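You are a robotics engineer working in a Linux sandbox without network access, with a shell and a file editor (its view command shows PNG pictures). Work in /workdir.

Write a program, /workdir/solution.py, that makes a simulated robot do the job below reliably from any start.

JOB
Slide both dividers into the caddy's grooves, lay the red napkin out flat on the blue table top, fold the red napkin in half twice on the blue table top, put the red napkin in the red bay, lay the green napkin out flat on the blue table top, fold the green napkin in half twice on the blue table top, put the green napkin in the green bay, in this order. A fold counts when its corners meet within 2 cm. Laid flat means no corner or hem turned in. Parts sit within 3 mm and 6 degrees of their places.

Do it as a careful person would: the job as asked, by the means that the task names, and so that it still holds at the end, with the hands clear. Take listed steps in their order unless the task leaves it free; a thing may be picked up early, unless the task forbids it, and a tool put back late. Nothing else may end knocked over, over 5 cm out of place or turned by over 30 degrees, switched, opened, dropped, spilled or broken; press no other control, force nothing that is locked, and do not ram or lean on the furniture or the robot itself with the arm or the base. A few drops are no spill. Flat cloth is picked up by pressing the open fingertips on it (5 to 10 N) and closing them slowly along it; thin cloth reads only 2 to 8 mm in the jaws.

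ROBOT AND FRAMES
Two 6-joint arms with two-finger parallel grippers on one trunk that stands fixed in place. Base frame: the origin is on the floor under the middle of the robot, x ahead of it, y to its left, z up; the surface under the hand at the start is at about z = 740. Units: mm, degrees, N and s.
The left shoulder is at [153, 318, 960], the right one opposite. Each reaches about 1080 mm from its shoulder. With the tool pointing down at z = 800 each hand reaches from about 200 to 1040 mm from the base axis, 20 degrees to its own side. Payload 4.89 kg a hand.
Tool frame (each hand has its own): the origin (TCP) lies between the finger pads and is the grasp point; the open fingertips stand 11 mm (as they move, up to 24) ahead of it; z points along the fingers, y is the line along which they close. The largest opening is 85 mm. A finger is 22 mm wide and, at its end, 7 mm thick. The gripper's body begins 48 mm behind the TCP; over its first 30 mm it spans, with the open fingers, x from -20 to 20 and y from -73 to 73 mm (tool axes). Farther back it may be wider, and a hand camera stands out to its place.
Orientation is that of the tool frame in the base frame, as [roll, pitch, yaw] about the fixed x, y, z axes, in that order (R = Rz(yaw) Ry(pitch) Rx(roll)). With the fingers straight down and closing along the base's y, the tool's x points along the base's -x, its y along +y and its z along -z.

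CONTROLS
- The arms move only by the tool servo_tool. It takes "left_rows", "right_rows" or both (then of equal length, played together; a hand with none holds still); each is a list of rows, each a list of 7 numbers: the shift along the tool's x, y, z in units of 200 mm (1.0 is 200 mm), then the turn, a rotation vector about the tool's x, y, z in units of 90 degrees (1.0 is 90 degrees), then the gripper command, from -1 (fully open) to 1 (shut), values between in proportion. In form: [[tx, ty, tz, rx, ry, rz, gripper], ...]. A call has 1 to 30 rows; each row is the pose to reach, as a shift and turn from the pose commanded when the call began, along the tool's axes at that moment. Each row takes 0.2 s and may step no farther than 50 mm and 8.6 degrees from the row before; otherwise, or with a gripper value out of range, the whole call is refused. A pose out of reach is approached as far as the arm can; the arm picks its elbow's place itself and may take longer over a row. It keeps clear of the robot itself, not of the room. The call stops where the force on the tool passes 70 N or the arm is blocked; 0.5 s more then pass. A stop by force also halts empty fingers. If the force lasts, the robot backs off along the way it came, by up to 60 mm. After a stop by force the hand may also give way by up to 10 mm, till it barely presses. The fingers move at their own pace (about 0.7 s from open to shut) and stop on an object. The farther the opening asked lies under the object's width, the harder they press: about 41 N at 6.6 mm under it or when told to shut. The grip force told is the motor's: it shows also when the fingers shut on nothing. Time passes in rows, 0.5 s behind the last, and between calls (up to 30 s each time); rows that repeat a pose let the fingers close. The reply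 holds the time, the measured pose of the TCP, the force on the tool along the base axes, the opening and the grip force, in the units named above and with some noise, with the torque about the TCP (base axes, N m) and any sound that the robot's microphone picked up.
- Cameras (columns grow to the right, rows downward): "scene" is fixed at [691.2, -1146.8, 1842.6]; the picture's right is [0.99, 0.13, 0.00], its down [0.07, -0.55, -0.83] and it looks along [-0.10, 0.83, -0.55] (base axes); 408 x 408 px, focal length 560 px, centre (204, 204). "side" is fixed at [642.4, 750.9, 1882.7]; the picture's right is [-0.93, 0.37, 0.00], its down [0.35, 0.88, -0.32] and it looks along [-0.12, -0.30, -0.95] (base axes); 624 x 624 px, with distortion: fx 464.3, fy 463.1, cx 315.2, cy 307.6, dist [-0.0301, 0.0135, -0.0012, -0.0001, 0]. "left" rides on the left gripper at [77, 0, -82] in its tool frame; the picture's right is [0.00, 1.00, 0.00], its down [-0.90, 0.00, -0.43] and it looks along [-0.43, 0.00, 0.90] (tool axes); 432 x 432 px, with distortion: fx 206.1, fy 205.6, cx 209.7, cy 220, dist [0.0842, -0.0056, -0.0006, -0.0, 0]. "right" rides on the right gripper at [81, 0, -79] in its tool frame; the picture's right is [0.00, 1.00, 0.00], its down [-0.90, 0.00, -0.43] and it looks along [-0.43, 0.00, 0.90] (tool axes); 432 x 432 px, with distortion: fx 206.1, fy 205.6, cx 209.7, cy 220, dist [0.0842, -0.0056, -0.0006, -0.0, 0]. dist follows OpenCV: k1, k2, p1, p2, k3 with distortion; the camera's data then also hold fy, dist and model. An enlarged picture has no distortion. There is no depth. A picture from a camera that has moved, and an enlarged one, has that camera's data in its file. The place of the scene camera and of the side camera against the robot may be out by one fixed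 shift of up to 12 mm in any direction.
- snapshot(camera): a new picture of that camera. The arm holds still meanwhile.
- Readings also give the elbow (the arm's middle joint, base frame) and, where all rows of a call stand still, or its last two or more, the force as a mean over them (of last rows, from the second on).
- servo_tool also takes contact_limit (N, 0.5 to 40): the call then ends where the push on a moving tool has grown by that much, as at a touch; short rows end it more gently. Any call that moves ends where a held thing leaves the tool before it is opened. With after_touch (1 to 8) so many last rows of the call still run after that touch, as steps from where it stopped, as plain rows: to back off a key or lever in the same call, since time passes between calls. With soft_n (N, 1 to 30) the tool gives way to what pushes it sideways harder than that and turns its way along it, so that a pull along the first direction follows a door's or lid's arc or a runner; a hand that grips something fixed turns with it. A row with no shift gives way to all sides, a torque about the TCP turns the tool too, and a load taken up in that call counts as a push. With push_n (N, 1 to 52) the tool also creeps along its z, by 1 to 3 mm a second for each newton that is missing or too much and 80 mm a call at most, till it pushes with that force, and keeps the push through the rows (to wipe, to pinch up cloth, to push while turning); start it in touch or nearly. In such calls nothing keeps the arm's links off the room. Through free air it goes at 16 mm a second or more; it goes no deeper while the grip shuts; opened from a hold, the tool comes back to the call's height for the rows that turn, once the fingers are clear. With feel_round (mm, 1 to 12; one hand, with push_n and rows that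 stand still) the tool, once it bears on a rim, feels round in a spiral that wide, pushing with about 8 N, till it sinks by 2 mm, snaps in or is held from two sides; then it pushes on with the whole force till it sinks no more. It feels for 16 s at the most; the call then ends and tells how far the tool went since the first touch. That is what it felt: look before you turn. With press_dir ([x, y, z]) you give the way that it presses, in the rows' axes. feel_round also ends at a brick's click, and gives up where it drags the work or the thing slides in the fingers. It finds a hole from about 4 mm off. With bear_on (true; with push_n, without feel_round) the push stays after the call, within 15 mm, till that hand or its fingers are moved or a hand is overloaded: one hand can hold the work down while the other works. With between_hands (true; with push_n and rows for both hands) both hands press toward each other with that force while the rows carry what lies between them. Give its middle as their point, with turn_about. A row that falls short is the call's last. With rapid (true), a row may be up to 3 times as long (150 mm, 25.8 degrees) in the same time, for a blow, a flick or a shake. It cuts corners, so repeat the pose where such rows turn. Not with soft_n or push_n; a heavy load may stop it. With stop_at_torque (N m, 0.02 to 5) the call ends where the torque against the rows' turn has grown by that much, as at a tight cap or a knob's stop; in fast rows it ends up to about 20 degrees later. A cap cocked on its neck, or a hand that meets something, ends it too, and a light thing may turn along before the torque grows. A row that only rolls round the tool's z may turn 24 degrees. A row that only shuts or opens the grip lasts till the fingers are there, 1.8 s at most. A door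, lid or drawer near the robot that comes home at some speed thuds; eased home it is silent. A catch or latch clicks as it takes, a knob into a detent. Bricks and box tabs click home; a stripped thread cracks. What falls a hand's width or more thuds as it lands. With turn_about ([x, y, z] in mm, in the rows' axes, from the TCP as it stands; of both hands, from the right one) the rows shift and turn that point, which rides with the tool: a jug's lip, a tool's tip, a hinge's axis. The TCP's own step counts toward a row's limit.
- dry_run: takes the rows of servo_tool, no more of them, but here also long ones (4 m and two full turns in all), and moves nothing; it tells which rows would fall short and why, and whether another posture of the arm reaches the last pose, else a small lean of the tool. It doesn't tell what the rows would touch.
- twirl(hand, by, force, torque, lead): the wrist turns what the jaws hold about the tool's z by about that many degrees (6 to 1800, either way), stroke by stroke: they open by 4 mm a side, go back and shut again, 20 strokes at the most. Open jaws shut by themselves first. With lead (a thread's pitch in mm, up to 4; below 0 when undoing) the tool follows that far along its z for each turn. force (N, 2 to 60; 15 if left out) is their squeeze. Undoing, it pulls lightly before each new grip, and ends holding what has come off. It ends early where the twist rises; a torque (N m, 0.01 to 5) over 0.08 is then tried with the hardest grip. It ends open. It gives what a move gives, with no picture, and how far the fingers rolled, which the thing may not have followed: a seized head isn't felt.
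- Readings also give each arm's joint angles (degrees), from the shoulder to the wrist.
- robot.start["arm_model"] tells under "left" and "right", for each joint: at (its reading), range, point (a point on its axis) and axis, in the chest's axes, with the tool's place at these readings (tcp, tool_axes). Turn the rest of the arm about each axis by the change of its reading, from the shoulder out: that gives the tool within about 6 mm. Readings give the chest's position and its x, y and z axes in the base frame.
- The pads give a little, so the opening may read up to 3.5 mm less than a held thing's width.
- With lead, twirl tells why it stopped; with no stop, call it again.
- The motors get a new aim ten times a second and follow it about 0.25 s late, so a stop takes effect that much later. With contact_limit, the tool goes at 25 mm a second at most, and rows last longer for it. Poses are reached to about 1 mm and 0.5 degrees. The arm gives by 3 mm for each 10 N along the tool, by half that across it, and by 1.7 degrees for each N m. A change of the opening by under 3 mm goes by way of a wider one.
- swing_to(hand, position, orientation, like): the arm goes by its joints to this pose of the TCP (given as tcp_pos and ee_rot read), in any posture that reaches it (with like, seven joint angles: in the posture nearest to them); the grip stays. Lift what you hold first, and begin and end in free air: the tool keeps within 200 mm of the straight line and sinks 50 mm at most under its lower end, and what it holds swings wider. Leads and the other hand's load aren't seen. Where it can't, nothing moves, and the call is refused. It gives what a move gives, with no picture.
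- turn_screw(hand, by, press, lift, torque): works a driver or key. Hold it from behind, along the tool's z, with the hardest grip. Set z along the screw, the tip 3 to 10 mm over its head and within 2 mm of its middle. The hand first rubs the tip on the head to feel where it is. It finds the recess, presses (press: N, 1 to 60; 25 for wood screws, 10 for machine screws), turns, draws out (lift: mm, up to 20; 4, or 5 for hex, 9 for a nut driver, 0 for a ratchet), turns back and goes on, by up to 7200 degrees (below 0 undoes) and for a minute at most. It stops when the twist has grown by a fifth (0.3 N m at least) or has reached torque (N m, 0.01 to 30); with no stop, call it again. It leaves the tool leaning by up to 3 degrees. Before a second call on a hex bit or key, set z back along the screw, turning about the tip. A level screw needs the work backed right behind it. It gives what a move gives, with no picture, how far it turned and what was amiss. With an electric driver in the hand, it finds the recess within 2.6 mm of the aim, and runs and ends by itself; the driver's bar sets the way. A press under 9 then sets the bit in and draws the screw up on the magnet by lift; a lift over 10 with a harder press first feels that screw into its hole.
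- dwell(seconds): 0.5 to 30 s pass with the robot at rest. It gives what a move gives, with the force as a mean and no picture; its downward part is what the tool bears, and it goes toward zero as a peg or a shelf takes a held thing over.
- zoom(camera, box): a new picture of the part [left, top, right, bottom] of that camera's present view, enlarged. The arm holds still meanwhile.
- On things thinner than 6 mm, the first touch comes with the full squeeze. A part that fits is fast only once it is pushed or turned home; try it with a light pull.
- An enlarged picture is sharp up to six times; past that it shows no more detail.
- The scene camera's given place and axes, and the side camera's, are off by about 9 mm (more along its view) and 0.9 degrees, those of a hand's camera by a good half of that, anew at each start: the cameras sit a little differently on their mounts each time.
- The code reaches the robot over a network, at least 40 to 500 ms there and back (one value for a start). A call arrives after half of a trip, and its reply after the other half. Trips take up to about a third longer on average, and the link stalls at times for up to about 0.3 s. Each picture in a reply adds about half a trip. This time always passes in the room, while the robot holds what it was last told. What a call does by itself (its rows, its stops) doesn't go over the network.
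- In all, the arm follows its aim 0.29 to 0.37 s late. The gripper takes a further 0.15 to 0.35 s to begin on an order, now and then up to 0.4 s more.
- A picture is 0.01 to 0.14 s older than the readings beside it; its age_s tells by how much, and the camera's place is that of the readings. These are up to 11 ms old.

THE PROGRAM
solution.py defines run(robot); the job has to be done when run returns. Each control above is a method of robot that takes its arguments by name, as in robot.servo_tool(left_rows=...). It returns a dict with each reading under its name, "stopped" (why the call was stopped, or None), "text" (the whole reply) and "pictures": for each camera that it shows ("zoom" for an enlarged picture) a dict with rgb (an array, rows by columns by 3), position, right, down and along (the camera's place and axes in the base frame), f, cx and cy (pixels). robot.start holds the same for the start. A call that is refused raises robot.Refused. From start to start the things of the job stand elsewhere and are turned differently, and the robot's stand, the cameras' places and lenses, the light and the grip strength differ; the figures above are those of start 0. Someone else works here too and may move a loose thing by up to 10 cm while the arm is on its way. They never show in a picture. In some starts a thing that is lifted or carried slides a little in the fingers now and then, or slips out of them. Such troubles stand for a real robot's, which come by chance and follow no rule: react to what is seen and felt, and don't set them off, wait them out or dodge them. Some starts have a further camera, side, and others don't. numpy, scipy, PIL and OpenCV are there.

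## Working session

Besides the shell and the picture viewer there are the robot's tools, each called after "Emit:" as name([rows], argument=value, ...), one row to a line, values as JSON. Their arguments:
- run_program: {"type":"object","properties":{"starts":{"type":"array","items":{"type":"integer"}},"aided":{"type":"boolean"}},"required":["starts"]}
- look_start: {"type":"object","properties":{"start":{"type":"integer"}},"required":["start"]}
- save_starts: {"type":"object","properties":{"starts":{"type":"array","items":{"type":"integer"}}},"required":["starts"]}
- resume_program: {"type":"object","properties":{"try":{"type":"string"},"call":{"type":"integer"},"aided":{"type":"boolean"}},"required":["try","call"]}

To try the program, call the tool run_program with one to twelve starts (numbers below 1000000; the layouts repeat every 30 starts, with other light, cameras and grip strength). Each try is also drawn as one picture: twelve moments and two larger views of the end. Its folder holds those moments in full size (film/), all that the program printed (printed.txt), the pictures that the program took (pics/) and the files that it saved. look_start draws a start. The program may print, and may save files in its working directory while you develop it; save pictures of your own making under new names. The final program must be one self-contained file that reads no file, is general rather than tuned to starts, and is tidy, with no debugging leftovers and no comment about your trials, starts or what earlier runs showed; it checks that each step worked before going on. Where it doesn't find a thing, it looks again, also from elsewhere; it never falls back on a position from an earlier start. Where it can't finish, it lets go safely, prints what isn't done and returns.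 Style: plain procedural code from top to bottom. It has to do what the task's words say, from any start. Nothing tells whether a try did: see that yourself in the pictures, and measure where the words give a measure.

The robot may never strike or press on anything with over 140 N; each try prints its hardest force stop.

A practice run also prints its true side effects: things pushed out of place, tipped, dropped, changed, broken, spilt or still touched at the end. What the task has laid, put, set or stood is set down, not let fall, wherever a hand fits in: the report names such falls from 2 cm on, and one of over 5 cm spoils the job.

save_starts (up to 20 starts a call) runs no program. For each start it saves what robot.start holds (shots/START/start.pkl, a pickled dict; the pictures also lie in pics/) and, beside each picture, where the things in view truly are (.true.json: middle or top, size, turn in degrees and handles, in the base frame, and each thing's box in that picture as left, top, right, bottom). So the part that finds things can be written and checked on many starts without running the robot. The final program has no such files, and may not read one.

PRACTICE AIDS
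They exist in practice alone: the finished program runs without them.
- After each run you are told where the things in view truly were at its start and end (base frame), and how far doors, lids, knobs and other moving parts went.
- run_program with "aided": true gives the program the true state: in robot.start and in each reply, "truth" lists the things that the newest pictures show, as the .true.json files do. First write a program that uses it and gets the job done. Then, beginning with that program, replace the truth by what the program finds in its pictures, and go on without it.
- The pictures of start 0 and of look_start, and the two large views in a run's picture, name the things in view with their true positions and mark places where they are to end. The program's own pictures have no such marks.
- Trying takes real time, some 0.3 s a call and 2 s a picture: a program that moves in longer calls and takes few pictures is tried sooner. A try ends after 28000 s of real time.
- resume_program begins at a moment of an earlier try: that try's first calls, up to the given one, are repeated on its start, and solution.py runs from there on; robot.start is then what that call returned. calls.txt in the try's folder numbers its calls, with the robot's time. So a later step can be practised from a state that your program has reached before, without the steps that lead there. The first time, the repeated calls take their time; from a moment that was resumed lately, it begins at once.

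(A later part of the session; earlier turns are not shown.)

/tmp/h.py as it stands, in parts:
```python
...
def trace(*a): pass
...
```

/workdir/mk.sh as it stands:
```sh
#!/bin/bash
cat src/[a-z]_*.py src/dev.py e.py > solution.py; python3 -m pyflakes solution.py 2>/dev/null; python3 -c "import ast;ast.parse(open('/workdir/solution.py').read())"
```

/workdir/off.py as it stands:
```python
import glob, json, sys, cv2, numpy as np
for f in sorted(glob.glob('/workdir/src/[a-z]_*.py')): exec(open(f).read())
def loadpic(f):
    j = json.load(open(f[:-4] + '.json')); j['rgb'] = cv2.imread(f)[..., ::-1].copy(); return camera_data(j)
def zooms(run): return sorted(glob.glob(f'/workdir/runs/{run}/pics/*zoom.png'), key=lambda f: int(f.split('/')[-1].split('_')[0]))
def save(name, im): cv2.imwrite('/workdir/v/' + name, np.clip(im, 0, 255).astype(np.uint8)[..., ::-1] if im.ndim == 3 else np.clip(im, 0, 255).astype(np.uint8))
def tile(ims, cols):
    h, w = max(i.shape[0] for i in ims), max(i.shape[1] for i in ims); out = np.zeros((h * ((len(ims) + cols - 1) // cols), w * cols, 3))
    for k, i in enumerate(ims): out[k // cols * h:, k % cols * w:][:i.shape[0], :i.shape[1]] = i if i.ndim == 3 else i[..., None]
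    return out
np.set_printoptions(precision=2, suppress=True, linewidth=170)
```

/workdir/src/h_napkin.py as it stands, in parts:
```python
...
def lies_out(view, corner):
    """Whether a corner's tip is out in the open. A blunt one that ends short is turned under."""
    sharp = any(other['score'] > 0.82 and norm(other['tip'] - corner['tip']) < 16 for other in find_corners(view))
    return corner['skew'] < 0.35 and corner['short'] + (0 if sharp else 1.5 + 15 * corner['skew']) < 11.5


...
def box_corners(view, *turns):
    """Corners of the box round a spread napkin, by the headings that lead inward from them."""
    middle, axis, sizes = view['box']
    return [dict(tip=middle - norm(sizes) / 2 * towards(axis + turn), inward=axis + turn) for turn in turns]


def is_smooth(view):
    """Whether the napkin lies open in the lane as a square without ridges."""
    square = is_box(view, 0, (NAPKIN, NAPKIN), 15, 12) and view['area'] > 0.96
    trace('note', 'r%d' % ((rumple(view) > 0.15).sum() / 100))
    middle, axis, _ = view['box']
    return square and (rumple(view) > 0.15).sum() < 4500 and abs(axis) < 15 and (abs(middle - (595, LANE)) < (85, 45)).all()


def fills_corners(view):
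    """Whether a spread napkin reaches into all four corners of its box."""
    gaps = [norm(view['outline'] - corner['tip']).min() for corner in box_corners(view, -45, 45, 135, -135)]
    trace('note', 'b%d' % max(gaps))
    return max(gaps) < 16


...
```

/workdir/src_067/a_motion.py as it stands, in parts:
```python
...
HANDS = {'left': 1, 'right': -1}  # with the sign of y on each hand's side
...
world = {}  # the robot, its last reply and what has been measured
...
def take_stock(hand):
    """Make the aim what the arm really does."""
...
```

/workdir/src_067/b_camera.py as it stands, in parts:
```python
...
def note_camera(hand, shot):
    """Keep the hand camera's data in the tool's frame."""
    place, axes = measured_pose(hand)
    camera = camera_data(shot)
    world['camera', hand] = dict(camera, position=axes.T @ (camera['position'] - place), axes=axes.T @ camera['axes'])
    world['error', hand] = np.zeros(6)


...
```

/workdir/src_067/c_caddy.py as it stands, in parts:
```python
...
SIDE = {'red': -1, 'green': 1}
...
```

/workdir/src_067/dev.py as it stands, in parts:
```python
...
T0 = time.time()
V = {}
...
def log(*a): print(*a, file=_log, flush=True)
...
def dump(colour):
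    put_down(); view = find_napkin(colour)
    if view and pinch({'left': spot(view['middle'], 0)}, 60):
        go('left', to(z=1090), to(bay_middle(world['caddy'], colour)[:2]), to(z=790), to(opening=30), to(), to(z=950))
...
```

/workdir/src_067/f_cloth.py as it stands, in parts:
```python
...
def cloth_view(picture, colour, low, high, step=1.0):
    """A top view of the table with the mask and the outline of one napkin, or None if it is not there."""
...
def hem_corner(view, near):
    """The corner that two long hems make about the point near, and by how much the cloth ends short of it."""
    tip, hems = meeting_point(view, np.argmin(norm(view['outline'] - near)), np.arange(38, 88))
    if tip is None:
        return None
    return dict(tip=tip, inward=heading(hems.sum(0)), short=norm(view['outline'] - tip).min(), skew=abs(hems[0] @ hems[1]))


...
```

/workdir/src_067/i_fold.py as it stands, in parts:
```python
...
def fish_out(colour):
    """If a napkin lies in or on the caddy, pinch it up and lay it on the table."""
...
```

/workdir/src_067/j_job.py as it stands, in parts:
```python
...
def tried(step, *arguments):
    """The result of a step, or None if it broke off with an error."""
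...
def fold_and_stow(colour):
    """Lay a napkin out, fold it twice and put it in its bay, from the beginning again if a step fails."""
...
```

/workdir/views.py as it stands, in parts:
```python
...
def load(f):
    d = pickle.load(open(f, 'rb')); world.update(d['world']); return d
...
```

```bash
cd /workdir; cat > e.py <<'E'
def practise(robot):
    world['robot'], world['reply'] = robot, robot.start
    for hand in HANDS:
        take_stock(hand); note_camera(hand, robot.start['pictures'][hand])
    V['wall'] = 4750
    trace('bearings', tried(find_bearings))
    home = []
    for c in SIDE:
        ok = tried(fit_divider, c, home); trace('fitted', c, ok); home += [c] * bool(ok)
    V['colour'] = 'red'; dump('red')
    V['colour'] = 'green'
    while True:
        log('VARIANT', V); ok = fold_and_stow('green'); trace('note', 'DONE' if ok else 'FAILED')
        if time.time() - T0 > V['wall'] - 700: return
        trace('note', 'EXTRA'); fish_out('green')
def run(robot):
    try: practise(robot)
    except Timeout: print('cap')
    raise RuntimeError('partial practice run, ended on purpose')
E
./mk.sh; cat > /tmp/k.py <<'E'
import sys; sys.argv=['x']; __name__='m'; exec(open('/workdir/views.py').read())
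for f in sorted(glob.glob('/workdir/runs/066_start13[23]/*_flat.pkl')):
    d=load(f); v=cloth_view(d['picture'],d['colour'],d['box'][0],d['box'][1])
    print(f[-30:], is_smooth(v), fills_corners(v), [lies_out(v,hem_corner(v,k['tip'])) for k in box_corners(v,-45,45,135,-135) if hem_corner(v,k['tip'])])
E
timeout 60 python3 /tmp/k.py 2>&1 | tail -12
```

```text
Traceback (most recent call last):
  File "/tmp/k.py", line 4, in <module>
    print(f[-30:], is_smooth(v), fills_corners(v), [lies_out(v,hem_corner(v,k['tip'])) for k in box_corners(v,-45,45,135,-135) if hem_corner(v,k['tip'])])
                   ~~~~~~~~~^^^
  File "<string>", line 326, in is_smooth
  File "<string>", line 313, in is_box
NameError: name 'trace' is not defined. Did you mean: 'trail'? Or did you forget to import 'trace'?
```

```bash
cd /workdir; sed -i '1a trace=lambda *a: None' /tmp/k.py; timeout 60 python3 /tmp/k.py 2>&1 | tail -12; tail -22 solution.py; cp -r src src_068
```

```text
/runs/066_start132/09_flat.pkl True True [np.True_, np.True_, np.True_, np.False_]
/runs/066_start132/28_flat.pkl True True [np.True_, np.True_, np.True_, np.True_]
/runs/066_start133/09_flat.pkl True True [np.True_, np.True_, np.False_, np.True_]
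/runs/066_start133/30_flat.pkl False False [np.True_, np.True_, np.True_]
/runs/066_start133/40_flat.pkl True False [np.True_, np.True_, np.True_, np.False_]
        im = np.ascontiguousarray(shot['rgb'][..., ::-1])
        for i, q in enumerate(t[0] if t else ()): cv2.putText(im, str(i), tuple(int(k) for k in project(camera_data(shot), vec(q)) + (4, 4)), 0, 0.5, (255, 255, 0), 1)
        SNAPS.append(tag); cv2.imwrite(f'snap{len(SNAPS):02d}_{tag}_{cam}.png', im)
def practise(robot):
    world['robot'], world['reply'] = robot, robot.start
    for hand in HANDS:
        take_stock(hand); note_camera(hand, robot.start['pictures'][hand])
    V['wall'] = 4750
    trace('bearings', tried(find_bearings))
    home = []
    for c in SIDE:
        ok = tried(fit_divider, c, home); trace('fitted', c, ok); home += [c] * bool(ok)
    V['colour'] = 'red'; dump('red')
    V['colour'] = 'green'
    while True:
        log('VARIANT', V); ok = fold_and_stow('green'); trace('note', 'DONE' if ok else 'FAILED')
        if time.time() - T0 > V['wall'] - 700: return
        trace('note', 'EXTRA'); fish_out('green')
def run(robot):
    try: practise(robot)
    except Timeout: print('cap')
    raise RuntimeError('partial practice run, ended on purpose')
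```

Emit:
run_program(starts=[156,157,158,159,160,161,162,163,164,165,166,167], aided=true)

```text
start 156: the program crashed; ended at 1835 s after 776 calls; force stops 0; side effects: napkin green is still touched; picture: runs/068_start156/film.png
truly, at the start (base frame, mm): divider middle [605.0, 295.0, 766.0], turned -92.0 degrees; divider middle [694.0, 288.0, 766.0], turned -66.0 degrees; red napkin middle [475.0, 701.0, 759.0], its own corners [[462.0, 781.0, 741.0], [390.0, 681.0, 764.0], [434.0, 593.0, 741.0], [567.0, 773.0, 741.0]], 31% lying open; blue table top top [608.0, 380.0, 740.0], turned -90.0 degrees; red bay top [463.0, 45.0, 746.0], turned -90.0 degrees; green napkin middle [695.0, 690.0, 757.0], its own corners [[692.0, 796.0, 759.0], [682.0, 703.0, 741.0], [690.0, 562.0, 741.0], [730.0, 737.0, 741.0]], 25% lying open; green bay top [715.0, 45.0, 746.0], turned -90.0 degrees; table caddy middle [589.0, 45.0, 762.0], turned -90.0 degrees
truly, at the end (base frame, mm): divider middle [534.0, 56.0, 772.0], turned -88.0 degrees; divider middle [577.0, 58.0, 772.0], turned -87.0 degrees; red napkin middle [415.0, 43.0, 774.0], its own corners [[352.0, 105.0, 747.0], [409.0, 0.0, 747.0], [400.0, 8.0, 747.0], [487.0, 69.0, 746.0]], 19% lying open; blue table top top [608.0, 380.0, 740.0], turned -90.0 degrees; red bay top [429.0, 52.0, 746.0], turned -88.0 degrees; green napkin middle [504.0, 297.0, 863.0], its own corners [[528.0, 481.0, 861.0], [506.0, 290.0, 765.0], [491.0, 178.0, 885.0], [489.0, 199.0, 899.0]], 21% lying open; green bay top [681.0, 63.0, 746.0], turned -88.0 degrees; table caddy middle [555.0, 57.0, 762.0], turned -88.0 degrees
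cap
Traceback (most recent call last):
  File "solution.py", line 1883, in run
    raise RuntimeError('partial practice run, ended on purpose')
RuntimeError: partial practice run, ended on purpose

start 157: the program crashed; ended at 1770 s after 751 calls; force stops 0; side effects: napkin green is still touched; picture: runs/068_start157/film.png
truly, at the start (base frame, mm): divider middle [596.0, 352.0, 766.0], turned -74.0 degrees; divider middle [679.0, 350.0, 766.0], turned -108.0 degrees; red napkin middle [475.0, 701.0, 759.0], its own corners [[462.0, 781.0, 741.0], [390.0, 681.0, 764.0], [434.0, 593.0, 741.0], [567.0, 773.0, 741.0]], 31% lying open; blue table top top [608.0, 380.0, 740.0], turned -90.0 degrees; red bay top [463.0, 45.0, 746.0], turned -90.0 degrees; green napkin middle [695.0, 690.0, 757.0], its own corners [[692.0, 796.0, 759.0], [682.0, 703.0, 741.0], [690.0, 562.0, 741.0], [730.0, 737.0, 741.0]], 25% lying open; green bay top [715.0, 45.0, 746.0], turned -90.0 degrees; table caddy middle [589.0, 45.0, 762.0], turned -90.0 degrees; light switch rocker middle [884.0, -200.0, 1143.0], turned to 7.0 degrees (shut -7.0, open 7.0)
truly, at the end (base frame, mm): divider middle [566.0, 44.0, 772.0], turned -90.0 degrees; divider middle [611.0, 46.0, 772.0], turned -90.0 degrees; red napkin middle [446.0, 46.0, 773.0], its own corners [[348.0, 62.0, 756.0], [434.0, 1.0, 749.0], [440.0, 42.0, 747.0], [527.0, 65.0, 747.0]], 21% lying open; blue table top top [608.0, 380.0, 740.0], turned -90.0 degrees; red bay top [463.0, 45.0, 746.0], turned -90.0 degrees; green napkin middle [387.0, 733.0, 743.0], its own corners [[288.0, 736.0, 735.0], [293.0, 734.0, 739.0], [287.0, 739.0, 737.0], [294.0, 729.0, 753.0]], 27% lying open; green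 bay top [715.0, 45.0, 746.0], turned -90.0 degrees; folded blue t-shirt middle [599.0, 1036.0, 771.0], turned -89.0 degrees; folded blue t-shirt middle [591.0, 1039.0, 750.0], turned -91.0 degrees
truly, parts that move: light switch rocker turns from -7 (shut) to 7 (open) degrees: 7 at the start, 7 to 7 on the way, 7 at the end
cap
Traceback (most recent call last):
  File "solution.py", line 1883, in run
    raise RuntimeError('partial practice run, ended on purpose')
RuntimeError: partial practice run, ended on purpose

start 158: the program crashed; ended at 1818 s after 749 calls; force stops 0; side effects: napkin green is still touched; picture: runs/068_start158/film.png
truly, at the start (base frame, mm): divider middle [588.0, 304.0, 766.0], turned -89.0 degrees; divider middle [694.0, 321.0, 766.0], turned -110.0 degrees; red napkin middle [475.0, 701.0, 759.0], its own corners [[462.0, 781.0, 741.0], [390.0, 681.0, 764.0], [434.0, 593.0, 741.0], [567.0, 773.0, 741.0]], 31% lying open; blue table top top [608.0, 380.0, 740.0], turned -90.0 degrees; red bay top [463.0, 45.0, 746.0], turned -90.0 degrees; green napkin middle [695.0, 690.0, 757.0], its own corners [[692.0, 796.0, 759.0], [682.0, 703.0, 741.0], [690.0, 562.0, 741.0], [730.0, 737.0, 741.0]], 25% lying open; green bay top [715.0, 45.0, 746.0], turned -90.0 degrees; table caddy middle [589.0, 45.0, 762.0], turned -90.0 degrees; light switch rocker middle [884.0, -200.0, 1143.0], turned to 7.0 degrees (shut -7.0, open 7.0)
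truly, at the end (base frame, mm): divider middle [567.0, 45.0, 772.0], turned -90.0 degrees; divider middle [612.0, 46.0, 772.0], turned -90.0 degrees; red napkin middle [459.0, 38.0, 769.0], its own corners [[401.0, 15.0, 746.0], [433.0, 3.0, 747.0], [465.0, 37.0, 747.0], [558.0, 48.0, 747.0]], 21% lying open; blue table top top [608.0, 380.0, 740.0], turned -90.0 degrees; red bay top [463.0, 45.0, 746.0], turned -90.0 degrees; green napkin middle [422.0, 336.0, 748.0], its own corners [[480.0, 337.0, 741.0], [378.0, 160.0, 741.0], [587.0, 322.0, 741.0], [394.0, 525.0, 742.0]], 59% lying open; green bay top [715.0, 45.0, 746.0], turned -90.0 degrees; table caddy middle [589.0, 45.0, 762.0], turned -90.0 degrees
truly, parts that move: light switch rocker turns from -7 (shut) to 7 (open) degrees: 7 at the start, 7 to 7 on the way, 7 at the end
cap
Traceback (most recent call last):
  File "solution.py", line 1883, in run
    raise RuntimeError('partial practice run, ended on purpose')
RuntimeError: partial practice run, ended on purpose

start 159: the program crashed; ended at 1572 s after 673 calls; force stops 1, the hardest at 70 N; side effects: none; picture: runs/068_start159/film.png
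truly, at the start (base frame, mm): divider middle [600.0, 283.0, 766.0], turned -87.0 degrees; divider middle [685.0, 369.0, 766.0], turned -78.0 degrees; red napkin middle [475.0, 701.0, 759.0], its own corners [[462.0, 781.0, 741.0], [390.0, 681.0, 764.0], [434.0, 593.0, 741.0], [567.0, 773.0, 741.0]], 31% lying open; blue table top top [608.0, 380.0, 740.0], turned -90.0 degrees; red bay top [463.0, 45.0, 746.0], turned -90.0 degrees; green napkin middle [695.0, 690.0, 757.0], its own corners [[692.0, 796.0, 759.0], [682.0, 703.0, 741.0], [690.0, 562.0, 741.0], [730.0, 737.0, 741.0]], 25% lying open; green bay top [715.0, 45.0, 746.0], turned -90.0 degrees; table caddy middle [589.0, 45.0, 762.0], turned -90.0 degrees
truly, at the end (base frame, mm): divider middle [567.0, 44.0, 772.0], turned -90.0 degrees; divider middle [611.0, 44.0, 772.0], turned -90.0 degrees; red napkin middle [464.0, 40.0, 768.0], its own corners [[403.0, 76.0, 747.0], [439.0, 16.0, 748.0], [437.0, 28.0, 747.0], [546.0, 62.0, 747.0]], 20% lying open; blue table top top [608.0, 380.0, 740.0], turned -90.0 degrees; red bay top [463.0, 44.0, 746.0], turned -90.0 degrees; green napkin middle [707.0, 44.0, 750.0], its own corners [[643.0, 120.0, 747.0], [646.0, 121.0, 747.0], [644.0, 118.0, 749.0], [643.0, 109.0, 751.0]], 24% lying open; green bay top [715.0, 44.0, 746.0], turned -90.0 degrees; table caddy middle [589.0, 44.0, 762.0], turned -90.0 degrees
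Traceback (most recent call last):
  File "solution.py", line 1883, in run
    raise RuntimeError('partial practice run, ended on purpose')
RuntimeError: partial practice run, ended on purpose

start 160: the program crashed; ended at 1517 s after 700 calls; force stops 0; side effects: none; picture: runs/068_start160/film.png
truly, at the start (base frame, mm): divider middle [619.0, 331.0, 766.0], turned -93.0 degrees; divider middle [549.0, 410.0, 766.0], turned -113.0 degrees; red napkin middle [475.0, 701.0, 759.0], its own corners [[462.0, 781.0, 741.0], [390.0, 681.0, 764.0], [434.0, 593.0, 741.0], [567.0, 773.0, 741.0]], 31% lying open; blue table top top [608.0, 380.0, 740.0], turned -90.0 degrees; red bay top [463.0, 45.0, 746.0], turned -90.0 degrees; green napkin middle [695.0, 690.0, 757.0], its own corners [[692.0, 796.0, 759.0], [682.0, 703.0, 741.0], [690.0, 562.0, 741.0], [730.0, 737.0, 741.0]], 25% lying open; green bay top [715.0, 45.0, 746.0], turned -90.0 degrees; table caddy middle [589.0, 45.0, 762.0], turned -90.0 degrees; light switch rocker middle [884.0, -200.0, 1143.0], turned to 7.0 degrees (shut -7.0, open 7.0)
truly, at the end (base frame, mm): divider middle [612.0, 45.0, 772.0], turned -90.0 degrees; divider middle [568.0, 44.0, 772.0], turned -90.0 degrees; red napkin middle [459.0, 40.0, 770.0], its own corners [[398.0, 78.0, 747.0], [431.0, 25.0, 748.0], [438.0, 42.0, 747.0], [542.0, 51.0, 747.0]], 21% lying open; blue table top top [608.0, 380.0, 740.0], turned -90.0 degrees; red bay top [463.0, 44.0, 746.0], turned -90.0 degrees; green napkin middle [716.0, 45.0, 750.0], its own corners [[647.0, 120.0, 751.0], [641.0, 116.0, 749.0], [652.0, 114.0, 754.0], [650.0, 116.0, 754.0]], 26% lying open; green bay top [715.0, 44.0, 746.0],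 turned -90.0 degrees; table caddy middle [589.0, 44.0, 762.0], turned -90.0 degrees; light switch rocker middle [884.0, -200.0, 1143.0], turned to 7.0 degrees (shut -7.0, open 7.0)
truly, parts that move: light switch rocker turns from -7 (shut) to 7 (open) degrees: 7 at the start, 7 to 7 on the way, 7 at the end
Traceback (most recent call last):
  File "solution.py", line 1883, in run
    raise RuntimeError('partial practice run, ended on purpose')
RuntimeError: partial practice run, ended on purpose

start 161: the program crashed; ended at 1816 s after 852 calls; force stops 0; side effects: napkin green is still touched; picture: runs/068_start161/film.png
truly, at the start (base frame, mm): divider middle [574.0, 327.0, 766.0], turned -83.0 degrees; divider middle [662.0, 330.0, 766.0], turned -112.0 degrees; red napkin middle [475.0, 701.0, 759.0], its own corners [[462.0, 781.0, 741.0], [390.0, 681.0, 764.0], [434.0, 593.0, 741.0], [567.0, 773.0, 741.0]], 31% lying open; blue table top top [608.0, 380.0, 740.0], turned -90.0 degrees; red bay top [463.0, 45.0, 746.0], turned -90.0 degrees; green napkin middle [695.0, 690.0, 757.0], its own corners [[692.0, 796.0, 759.0], [682.0, 703.0, 741.0], [690.0, 562.0, 741.0], [730.0, 737.0, 741.0]], 25% lying open; green bay top [715.0, 45.0, 746.0], turned -90.0 degrees; table caddy middle [589.0, 45.0, 762.0], turned -90.0 degrees; light switch rocker middle [884.0, -200.0, 1143.0], turned to 7.0 degrees (shut -7.0, open 7.0)
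truly, at the end (base frame, mm): divider middle [567.0, 46.0, 772.0], turned -90.0 degrees; divider middle [611.0, 47.0, 772.0], turned -90.0 degrees; red napkin middle [454.0, 48.0, 766.0], its own corners [[453.0, 97.0, 747.0], [427.0, 26.0, 747.0], [435.0, 26.0, 747.0], [547.0, 79.0, 747.0]], 22% lying open; blue table top top [608.0, 380.0, 740.0], turned -90.0 degrees; red bay top [463.0, 45.0, 746.0], turned -90.0 degrees; green napkin middle [520.0, 406.0, 742.0], its own corners [[373.0, 252.0, 741.0], [388.0, 527.0, 749.0], [663.0, 559.0, 741.0], [672.0, 262.0, 741.0]], 94% lying open; green bay top [715.0, 46.0, 746.0], turned -90.0 degrees; table caddy middle [589.0, 46.0, 762.0], turned -90.0 degrees
truly, parts that move: light switch rocker turns from -7 (shut) to 7 (open) degrees: 7 at the start, 7 to 7 on the way, 7 at the end
cap
Traceback (most recent call last):
  File "solution.py", line 1883, in run
    raise RuntimeError('partial practice run, ended on purpose')
RuntimeError: partial practice run, ended on purpose

start 162: the program crashed; ended at 1718 s after 752 calls; force stops 0; side effects: napkin green is still touched; picture: runs/068_start162/film.png
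truly, at the start (base frame, mm): divider middle [574.0, 332.0, 766.0], turned -111.0 degrees; divider middle [642.0, 319.0, 766.0], turned -88.0 degrees; red napkin middle [475.0, 701.0, 759.0], its own corners [[462.0, 781.0, 741.0], [390.0, 681.0, 764.0], [434.0, 593.0, 741.0], [567.0, 773.0, 741.0]], 31% lying open; blue table top top [608.0, 380.0, 740.0], turned -90.0 degrees; red bay top [463.0, 45.0, 746.0], turned -90.0 degrees; green napkin middle [695.0, 690.0, 757.0], its own corners [[692.0, 796.0, 759.0], [682.0, 703.0, 741.0], [690.0, 562.0, 741.0], [730.0, 737.0, 741.0]], 25% lying open; green bay top [715.0, 45.0, 746.0], turned -90.0 degrees; table caddy middle [589.0, 45.0, 762.0], turned -90.0 degrees; light switch rocker middle [884.0, -200.0, 1143.0], turned to 7.0 degrees (shut -7.0, open 7.0)
truly, at the end (base frame, mm): divider middle [567.0, 46.0, 772.0], turned -90.0 degrees; divider middle [610.0, 46.0, 772.0], turned -90.0 degrees; red napkin middle [450.0, 53.0, 769.0], its own corners [[335.0, 89.0, 782.0], [399.0, 2.0, 749.0], [395.0, -11.0, 754.0], [503.0, 81.0, 748.0]], 25% lying open; blue table top top [608.0, 380.0, 740.0], turned -90.0 degrees; red bay top [463.0, 45.0, 746.0], turned -90.0 degrees; green napkin middle [581.0, 396.0, 751.0], its own corners [[432.0, 287.0, 741.0], [492.0, 434.0, 743.0], [654.0, 528.0, 743.0], [587.0, 321.0, 741.0]], 40% lying open; green bay top [715.0, 45.0, 746.0], turned -90.0 degrees; table caddy middle [589.0, 45.0, 762.0], turned -90.0 degrees
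truly, parts that move: light switch rocker turns from -7 (shut) to 7 (open) degrees: 7 at the start, 7 to 7 on the way, 7 at the end
cap
Traceback (most recent call last):
  File "solution.py", line 1883, in run
    raise RuntimeError('partial practice run, ended on purpose')
RuntimeError: partial practice run, ended on purpose

start 163: the program crashed; ended at 1747 s after 765 calls; force stops 0; side effects: napkin green is still touched; picture: runs/068_start163/film.png
truly, at the start (base frame, mm): divider middle [564.0, 339.0, 766.0], turned -84.0 degrees; divider middle [627.0, 301.0, 766.0], turned -79.0 degrees; red napkin middle [475.0, 701.0, 759.0], its own corners [[462.0, 781.0, 741.0], [390.0, 681.0, 764.0], [434.0, 593.0, 741.0], [567.0, 773.0, 741.0]], 31% lying open; blue table top top [608.0, 380.0, 740.0], turned -90.0 degrees; red bay top [463.0, 45.0, 746.0], turned -90.0 degrees; green napkin middle [695.0, 690.0, 757.0], its own corners [[692.0, 796.0, 759.0], [682.0, 703.0, 741.0], [690.0, 562.0, 741.0], [730.0, 737.0, 741.0]], 25% lying open; green bay top [715.0, 45.0, 746.0], turned -90.0 degrees; table caddy middle [589.0, 45.0, 762.0], turned -90.0 degrees; light switch rocker middle [884.0, -200.0, 1143.0], turned to 7.0 degrees (shut -7.0, open 7.0)
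truly, at the end (base frame, mm): divider middle [566.0, 45.0, 772.0], turned -90.0 degrees; divider middle [611.0, 45.0, 772.0], turned -90.0 degrees; red napkin middle [453.0, 50.0, 770.0], its own corners [[439.0, 50.0, 747.0], [451.0, -1.0, 746.0], [452.0, 31.0, 748.0], [529.0, 97.0, 747.0]], 19% lying open; blue table top top [608.0, 380.0, 740.0], turned -90.0 degrees; red bay top [462.0, 45.0, 746.0], turned -90.0 degrees; green napkin middle [539.0, 366.0, 743.0], its own corners [[473.0, 212.0, 749.0], [475.0, 510.0, 753.0], [468.0, 521.0, 744.0], [472.0, 223.0, 748.0]], 48% lying open; green bay top [714.0, 46.0, 746.0], turned -90.0 degrees; table caddy middle [588.0, 45.0, 762.0], turned -90.0 degrees
truly, parts that move: light switch rocker turns from -7 (shut) to 7 (open) degrees: 7 at the start, 7 to 7 on the way, 7 at the end
cap
Traceback (most recent call last):
  File "solution.py", line 1883, in run
    raise RuntimeError('partial practice run, ended on purpose')
RuntimeError: partial practice run, ended on purpose

start 164: the program crashed; ended at 1504 s after 663 calls; force stops 0; side effects: none; picture: runs/068_start164/film.png
truly, at the start (base frame, mm): divider middle [595.0, 321.0, 766.0], turned -98.0 degrees; divider middle [680.0, 402.0, 766.0], turned -63.0 degrees; red napkin middle [475.0, 701.0, 759.0], its own corners [[462.0, 781.0, 741.0], [390.0, 681.0, 764.0], [434.0, 593.0, 741.0], [567.0, 773.0, 741.0]], 31% lying open; blue table top top [608.0, 380.0, 740.0], turned -90.0 degrees; red bay top [463.0, 45.0, 746.0], turned -90.0 degrees; green napkin middle [695.0, 690.0, 757.0], its own corners [[692.0, 796.0, 759.0], [682.0, 703.0, 741.0], [690.0, 562.0, 741.0], [730.0, 737.0, 741.0]], 25% lying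 open; green bay top [715.0, 45.0, 746.0], turned -90.0 degrees; table caddy middle [589.0, 45.0, 762.0], turned -90.0 degrees
truly, at the end (base frame, mm): divider middle [565.0, 47.0, 772.0], turned -90.0 degrees; divider middle [609.0, 47.0, 772.0], turned -90.0 degrees; red napkin middle [448.0, 47.0, 771.0], its own corners [[441.0, 103.0, 747.0], [372.0, -1.0, 747.0], [389.0, 12.0, 759.0], [517.0, 69.0, 746.0]], 20% lying open; blue table top top [608.0, 380.0, 740.0], turned -90.0 degrees; red bay top [461.0, 46.0, 746.0], turned -90.0 degrees; green napkin middle [708.0, 47.0, 751.0], its own corners [[639.0, 122.0, 751.0], [639.0, 107.0, 761.0], [636.0, 124.0, 750.0], [640.0, 121.0, 750.0]], 25% lying open; green bay top [713.0, 47.0, 746.0], turned -90.0 degrees; table caddy middle [587.0, 46.0, 762.0], turned -90.0 degrees
Traceback (most recent call last):
  File "solution.py", line 1883, in run
    raise RuntimeError('partial practice run, ended on purpose')
RuntimeError: partial practice run, ended on purpose

start 165: the program crashed; ended at 1405 s after 673 calls; force stops 0; side effects: none; picture: runs/068_start165/film.png
truly, at the start (base frame, mm): divider middle [561.0, 316.0, 766.0], turned -89.0 degrees; divider middle [643.0, 269.0, 766.0], turned -89.0 degrees; red napkin middle [474.0, 701.0, 759.0], its own corners [[462.0, 781.0, 741.0], [390.0, 682.0, 764.0], [434.0, 594.0, 741.0], [567.0, 773.0, 741.0]], 31% lying open; blue table top top [608.0, 380.0, 740.0], turned -90.0 degrees; red bay top [463.0, 45.0, 746.0], turned -90.0 degrees; green napkin middle [695.0, 691.0, 757.0], its own corners [[692.0, 796.0, 759.0], [681.0, 703.0, 741.0], [689.0, 562.0, 741.0], [729.0, 737.0, 741.0]], 25% lying open; green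 bay top [715.0, 45.0, 746.0], turned -90.0 degrees; table caddy middle [589.0, 45.0, 762.0], turned -90.0 degrees
truly, at the end (base frame, mm): divider middle [565.0, 46.0, 772.0], turned -90.0 degrees; divider middle [610.0, 46.0, 772.0], turned -90.0 degrees; red napkin middle [448.0, 39.0, 773.0], its own corners [[367.0, 66.0, 750.0], [434.0, -5.0, 748.0], [425.0, 17.0, 747.0], [530.0, 37.0, 747.0]], 20% lying open; blue table top top [608.0, 380.0, 740.0], turned -90.0 degrees; red bay top [461.0, 46.0, 746.0], turned -90.0 degrees; green napkin middle [715.0, 52.0, 749.0], its own corners [[644.0, 130.0, 747.0], [650.0, 115.0, 753.0], [651.0, 122.0, 751.0], [645.0, 127.0, 748.0]], 26% lying open; green bay top [713.0, 47.0, 746.0], turned -90.0 degrees; table caddy middle [587.0, 46.0, 762.0], turned -90.0 degrees
Traceback (most recent call last):
  File "solution.py", line 1883, in run
    raise RuntimeError('partial practice run, ended on purpose')
RuntimeError: partial practice run, ended on purpose

start 166: the program crashed; ended at 1652 s after 756 calls; force stops 1, the hardest at 70 N; side effects: napkin green is still touched; picture: runs/068_start166/film.png
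truly, at the start (base frame, mm): divider middle [599.0, 335.0, 766.0], turned -80.0 degrees; divider middle [688.0, 300.0, 766.0], turned -100.0 degrees; red napkin middle [475.0, 701.0, 759.0], its own corners [[462.0, 781.0, 741.0], [390.0, 681.0, 764.0], [434.0, 593.0, 741.0], [567.0, 773.0, 741.0]], 31% lying open; blue table top top [608.0, 380.0, 740.0], turned -90.0 degrees; red bay top [463.0, 45.0, 746.0], turned -90.0 degrees; green napkin middle [695.0, 690.0, 757.0], its own corners [[692.0, 796.0, 759.0], [682.0, 703.0, 741.0], [690.0, 562.0, 741.0], [730.0, 737.0, 741.0]], 25% lying open; green bay top [715.0, 45.0, 746.0], turned -90.0 degrees; table caddy middle [589.0, 45.0, 762.0], turned -90.0 degrees
truly, at the end (base frame, mm): divider middle [533.0, 55.0, 772.0], turned -87.0 degrees; divider middle [577.0, 58.0, 772.0], turned -87.0 degrees; red napkin middle [430.0, 54.0, 770.0], its own corners [[381.0, 102.0, 747.0], [408.0, 23.0, 751.0], [404.0, 45.0, 753.0], [495.0, 44.0, 747.0]], 18% lying open; blue table top top [608.0, 380.0, 740.0], turned -90.0 degrees; red bay top [429.0, 51.0, 746.0], turned -87.0 degrees; green napkin middle [763.0, 245.0, 1026.0], its own corners [[755.0, 236.0, 988.0], [778.0, 236.0, 1162.0], [779.0, 174.0, 934.0], [825.0, 265.0, 847.0]], 15% lying open; green bay top [680.0, 62.0, 746.0], turned -87.0 degrees
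truly, parts that move: light switch rocker turns from -7 (shut) to 7 (open) degrees: 7 at the start, 7 to 7 on the way, 7 at the end
cap
Traceback (most recent call last):
  File "solution.py", line 1883, in run
    raise RuntimeError('partial practice run, ended on purpose')
RuntimeError: partial practice run, ended on purpose

start 167: the program crashed; ended at 1854 s after 940 calls; force stops 1, the hardest at 70 N; side effects: napkin green is still touched; picture: runs/068_start167/film.png
truly, at the start (base frame, mm): divider middle [601.0, 302.0, 766.0], turned -90.0 degrees; divider middle [686.0, 345.0, 766.0], turned -95.0 degrees; red napkin middle [475.0, 701.0, 759.0], its own corners [[462.0, 781.0, 741.0], [390.0, 681.0, 764.0], [434.0, 593.0, 741.0], [567.0, 773.0, 741.0]], 31% lying open; blue table top top [608.0, 380.0, 740.0], turned -90.0 degrees; red bay top [463.0, 45.0, 746.0], turned -90.0 degrees; green napkin middle [695.0, 690.0, 757.0], its own corners [[692.0, 796.0, 759.0], [682.0, 703.0, 741.0], [690.0, 562.0, 741.0], [730.0, 737.0, 741.0]], 25% lying open; green bay top [715.0, 45.0, 746.0], turned -90.0 degrees; table caddy middle [589.0, 45.0, 762.0], turned -90.0 degrees
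truly, at the end (base frame, mm): divider middle [568.0, 44.0, 772.0], turned -90.0 degrees; divider middle [612.0, 42.0, 772.0], turned -90.0 degrees; red napkin middle [446.0, 40.0, 771.0], its own corners [[394.0, 32.0, 747.0], [434.0, 14.0, 747.0], [430.0, 47.0, 747.0], [505.0, 52.0, 747.0]], 20% lying open; blue table top top [608.0, 380.0, 740.0], turned -90.0 degrees; red bay top [463.0, 44.0, 746.0], turned -90.0 degrees; green napkin middle [544.0, 357.0, 743.0], its own corners [[404.0, 514.0, 742.0], [642.0, 448.0, 740.0], [689.0, 201.0, 741.0], [394.0, 216.0, 741.0]], 91% lying open; green bay top [715.0, 43.0, 746.0], turned -90.0 degrees; table caddy middle [589.0, 43.0, 762.0], turned -90.0 degrees
cap
Traceback (most recent call last):
  File "solution.py", line 1883, in run
    raise RuntimeError('partial practice run, ended on purpose')
RuntimeError: partial practice run, ended on purpose
```

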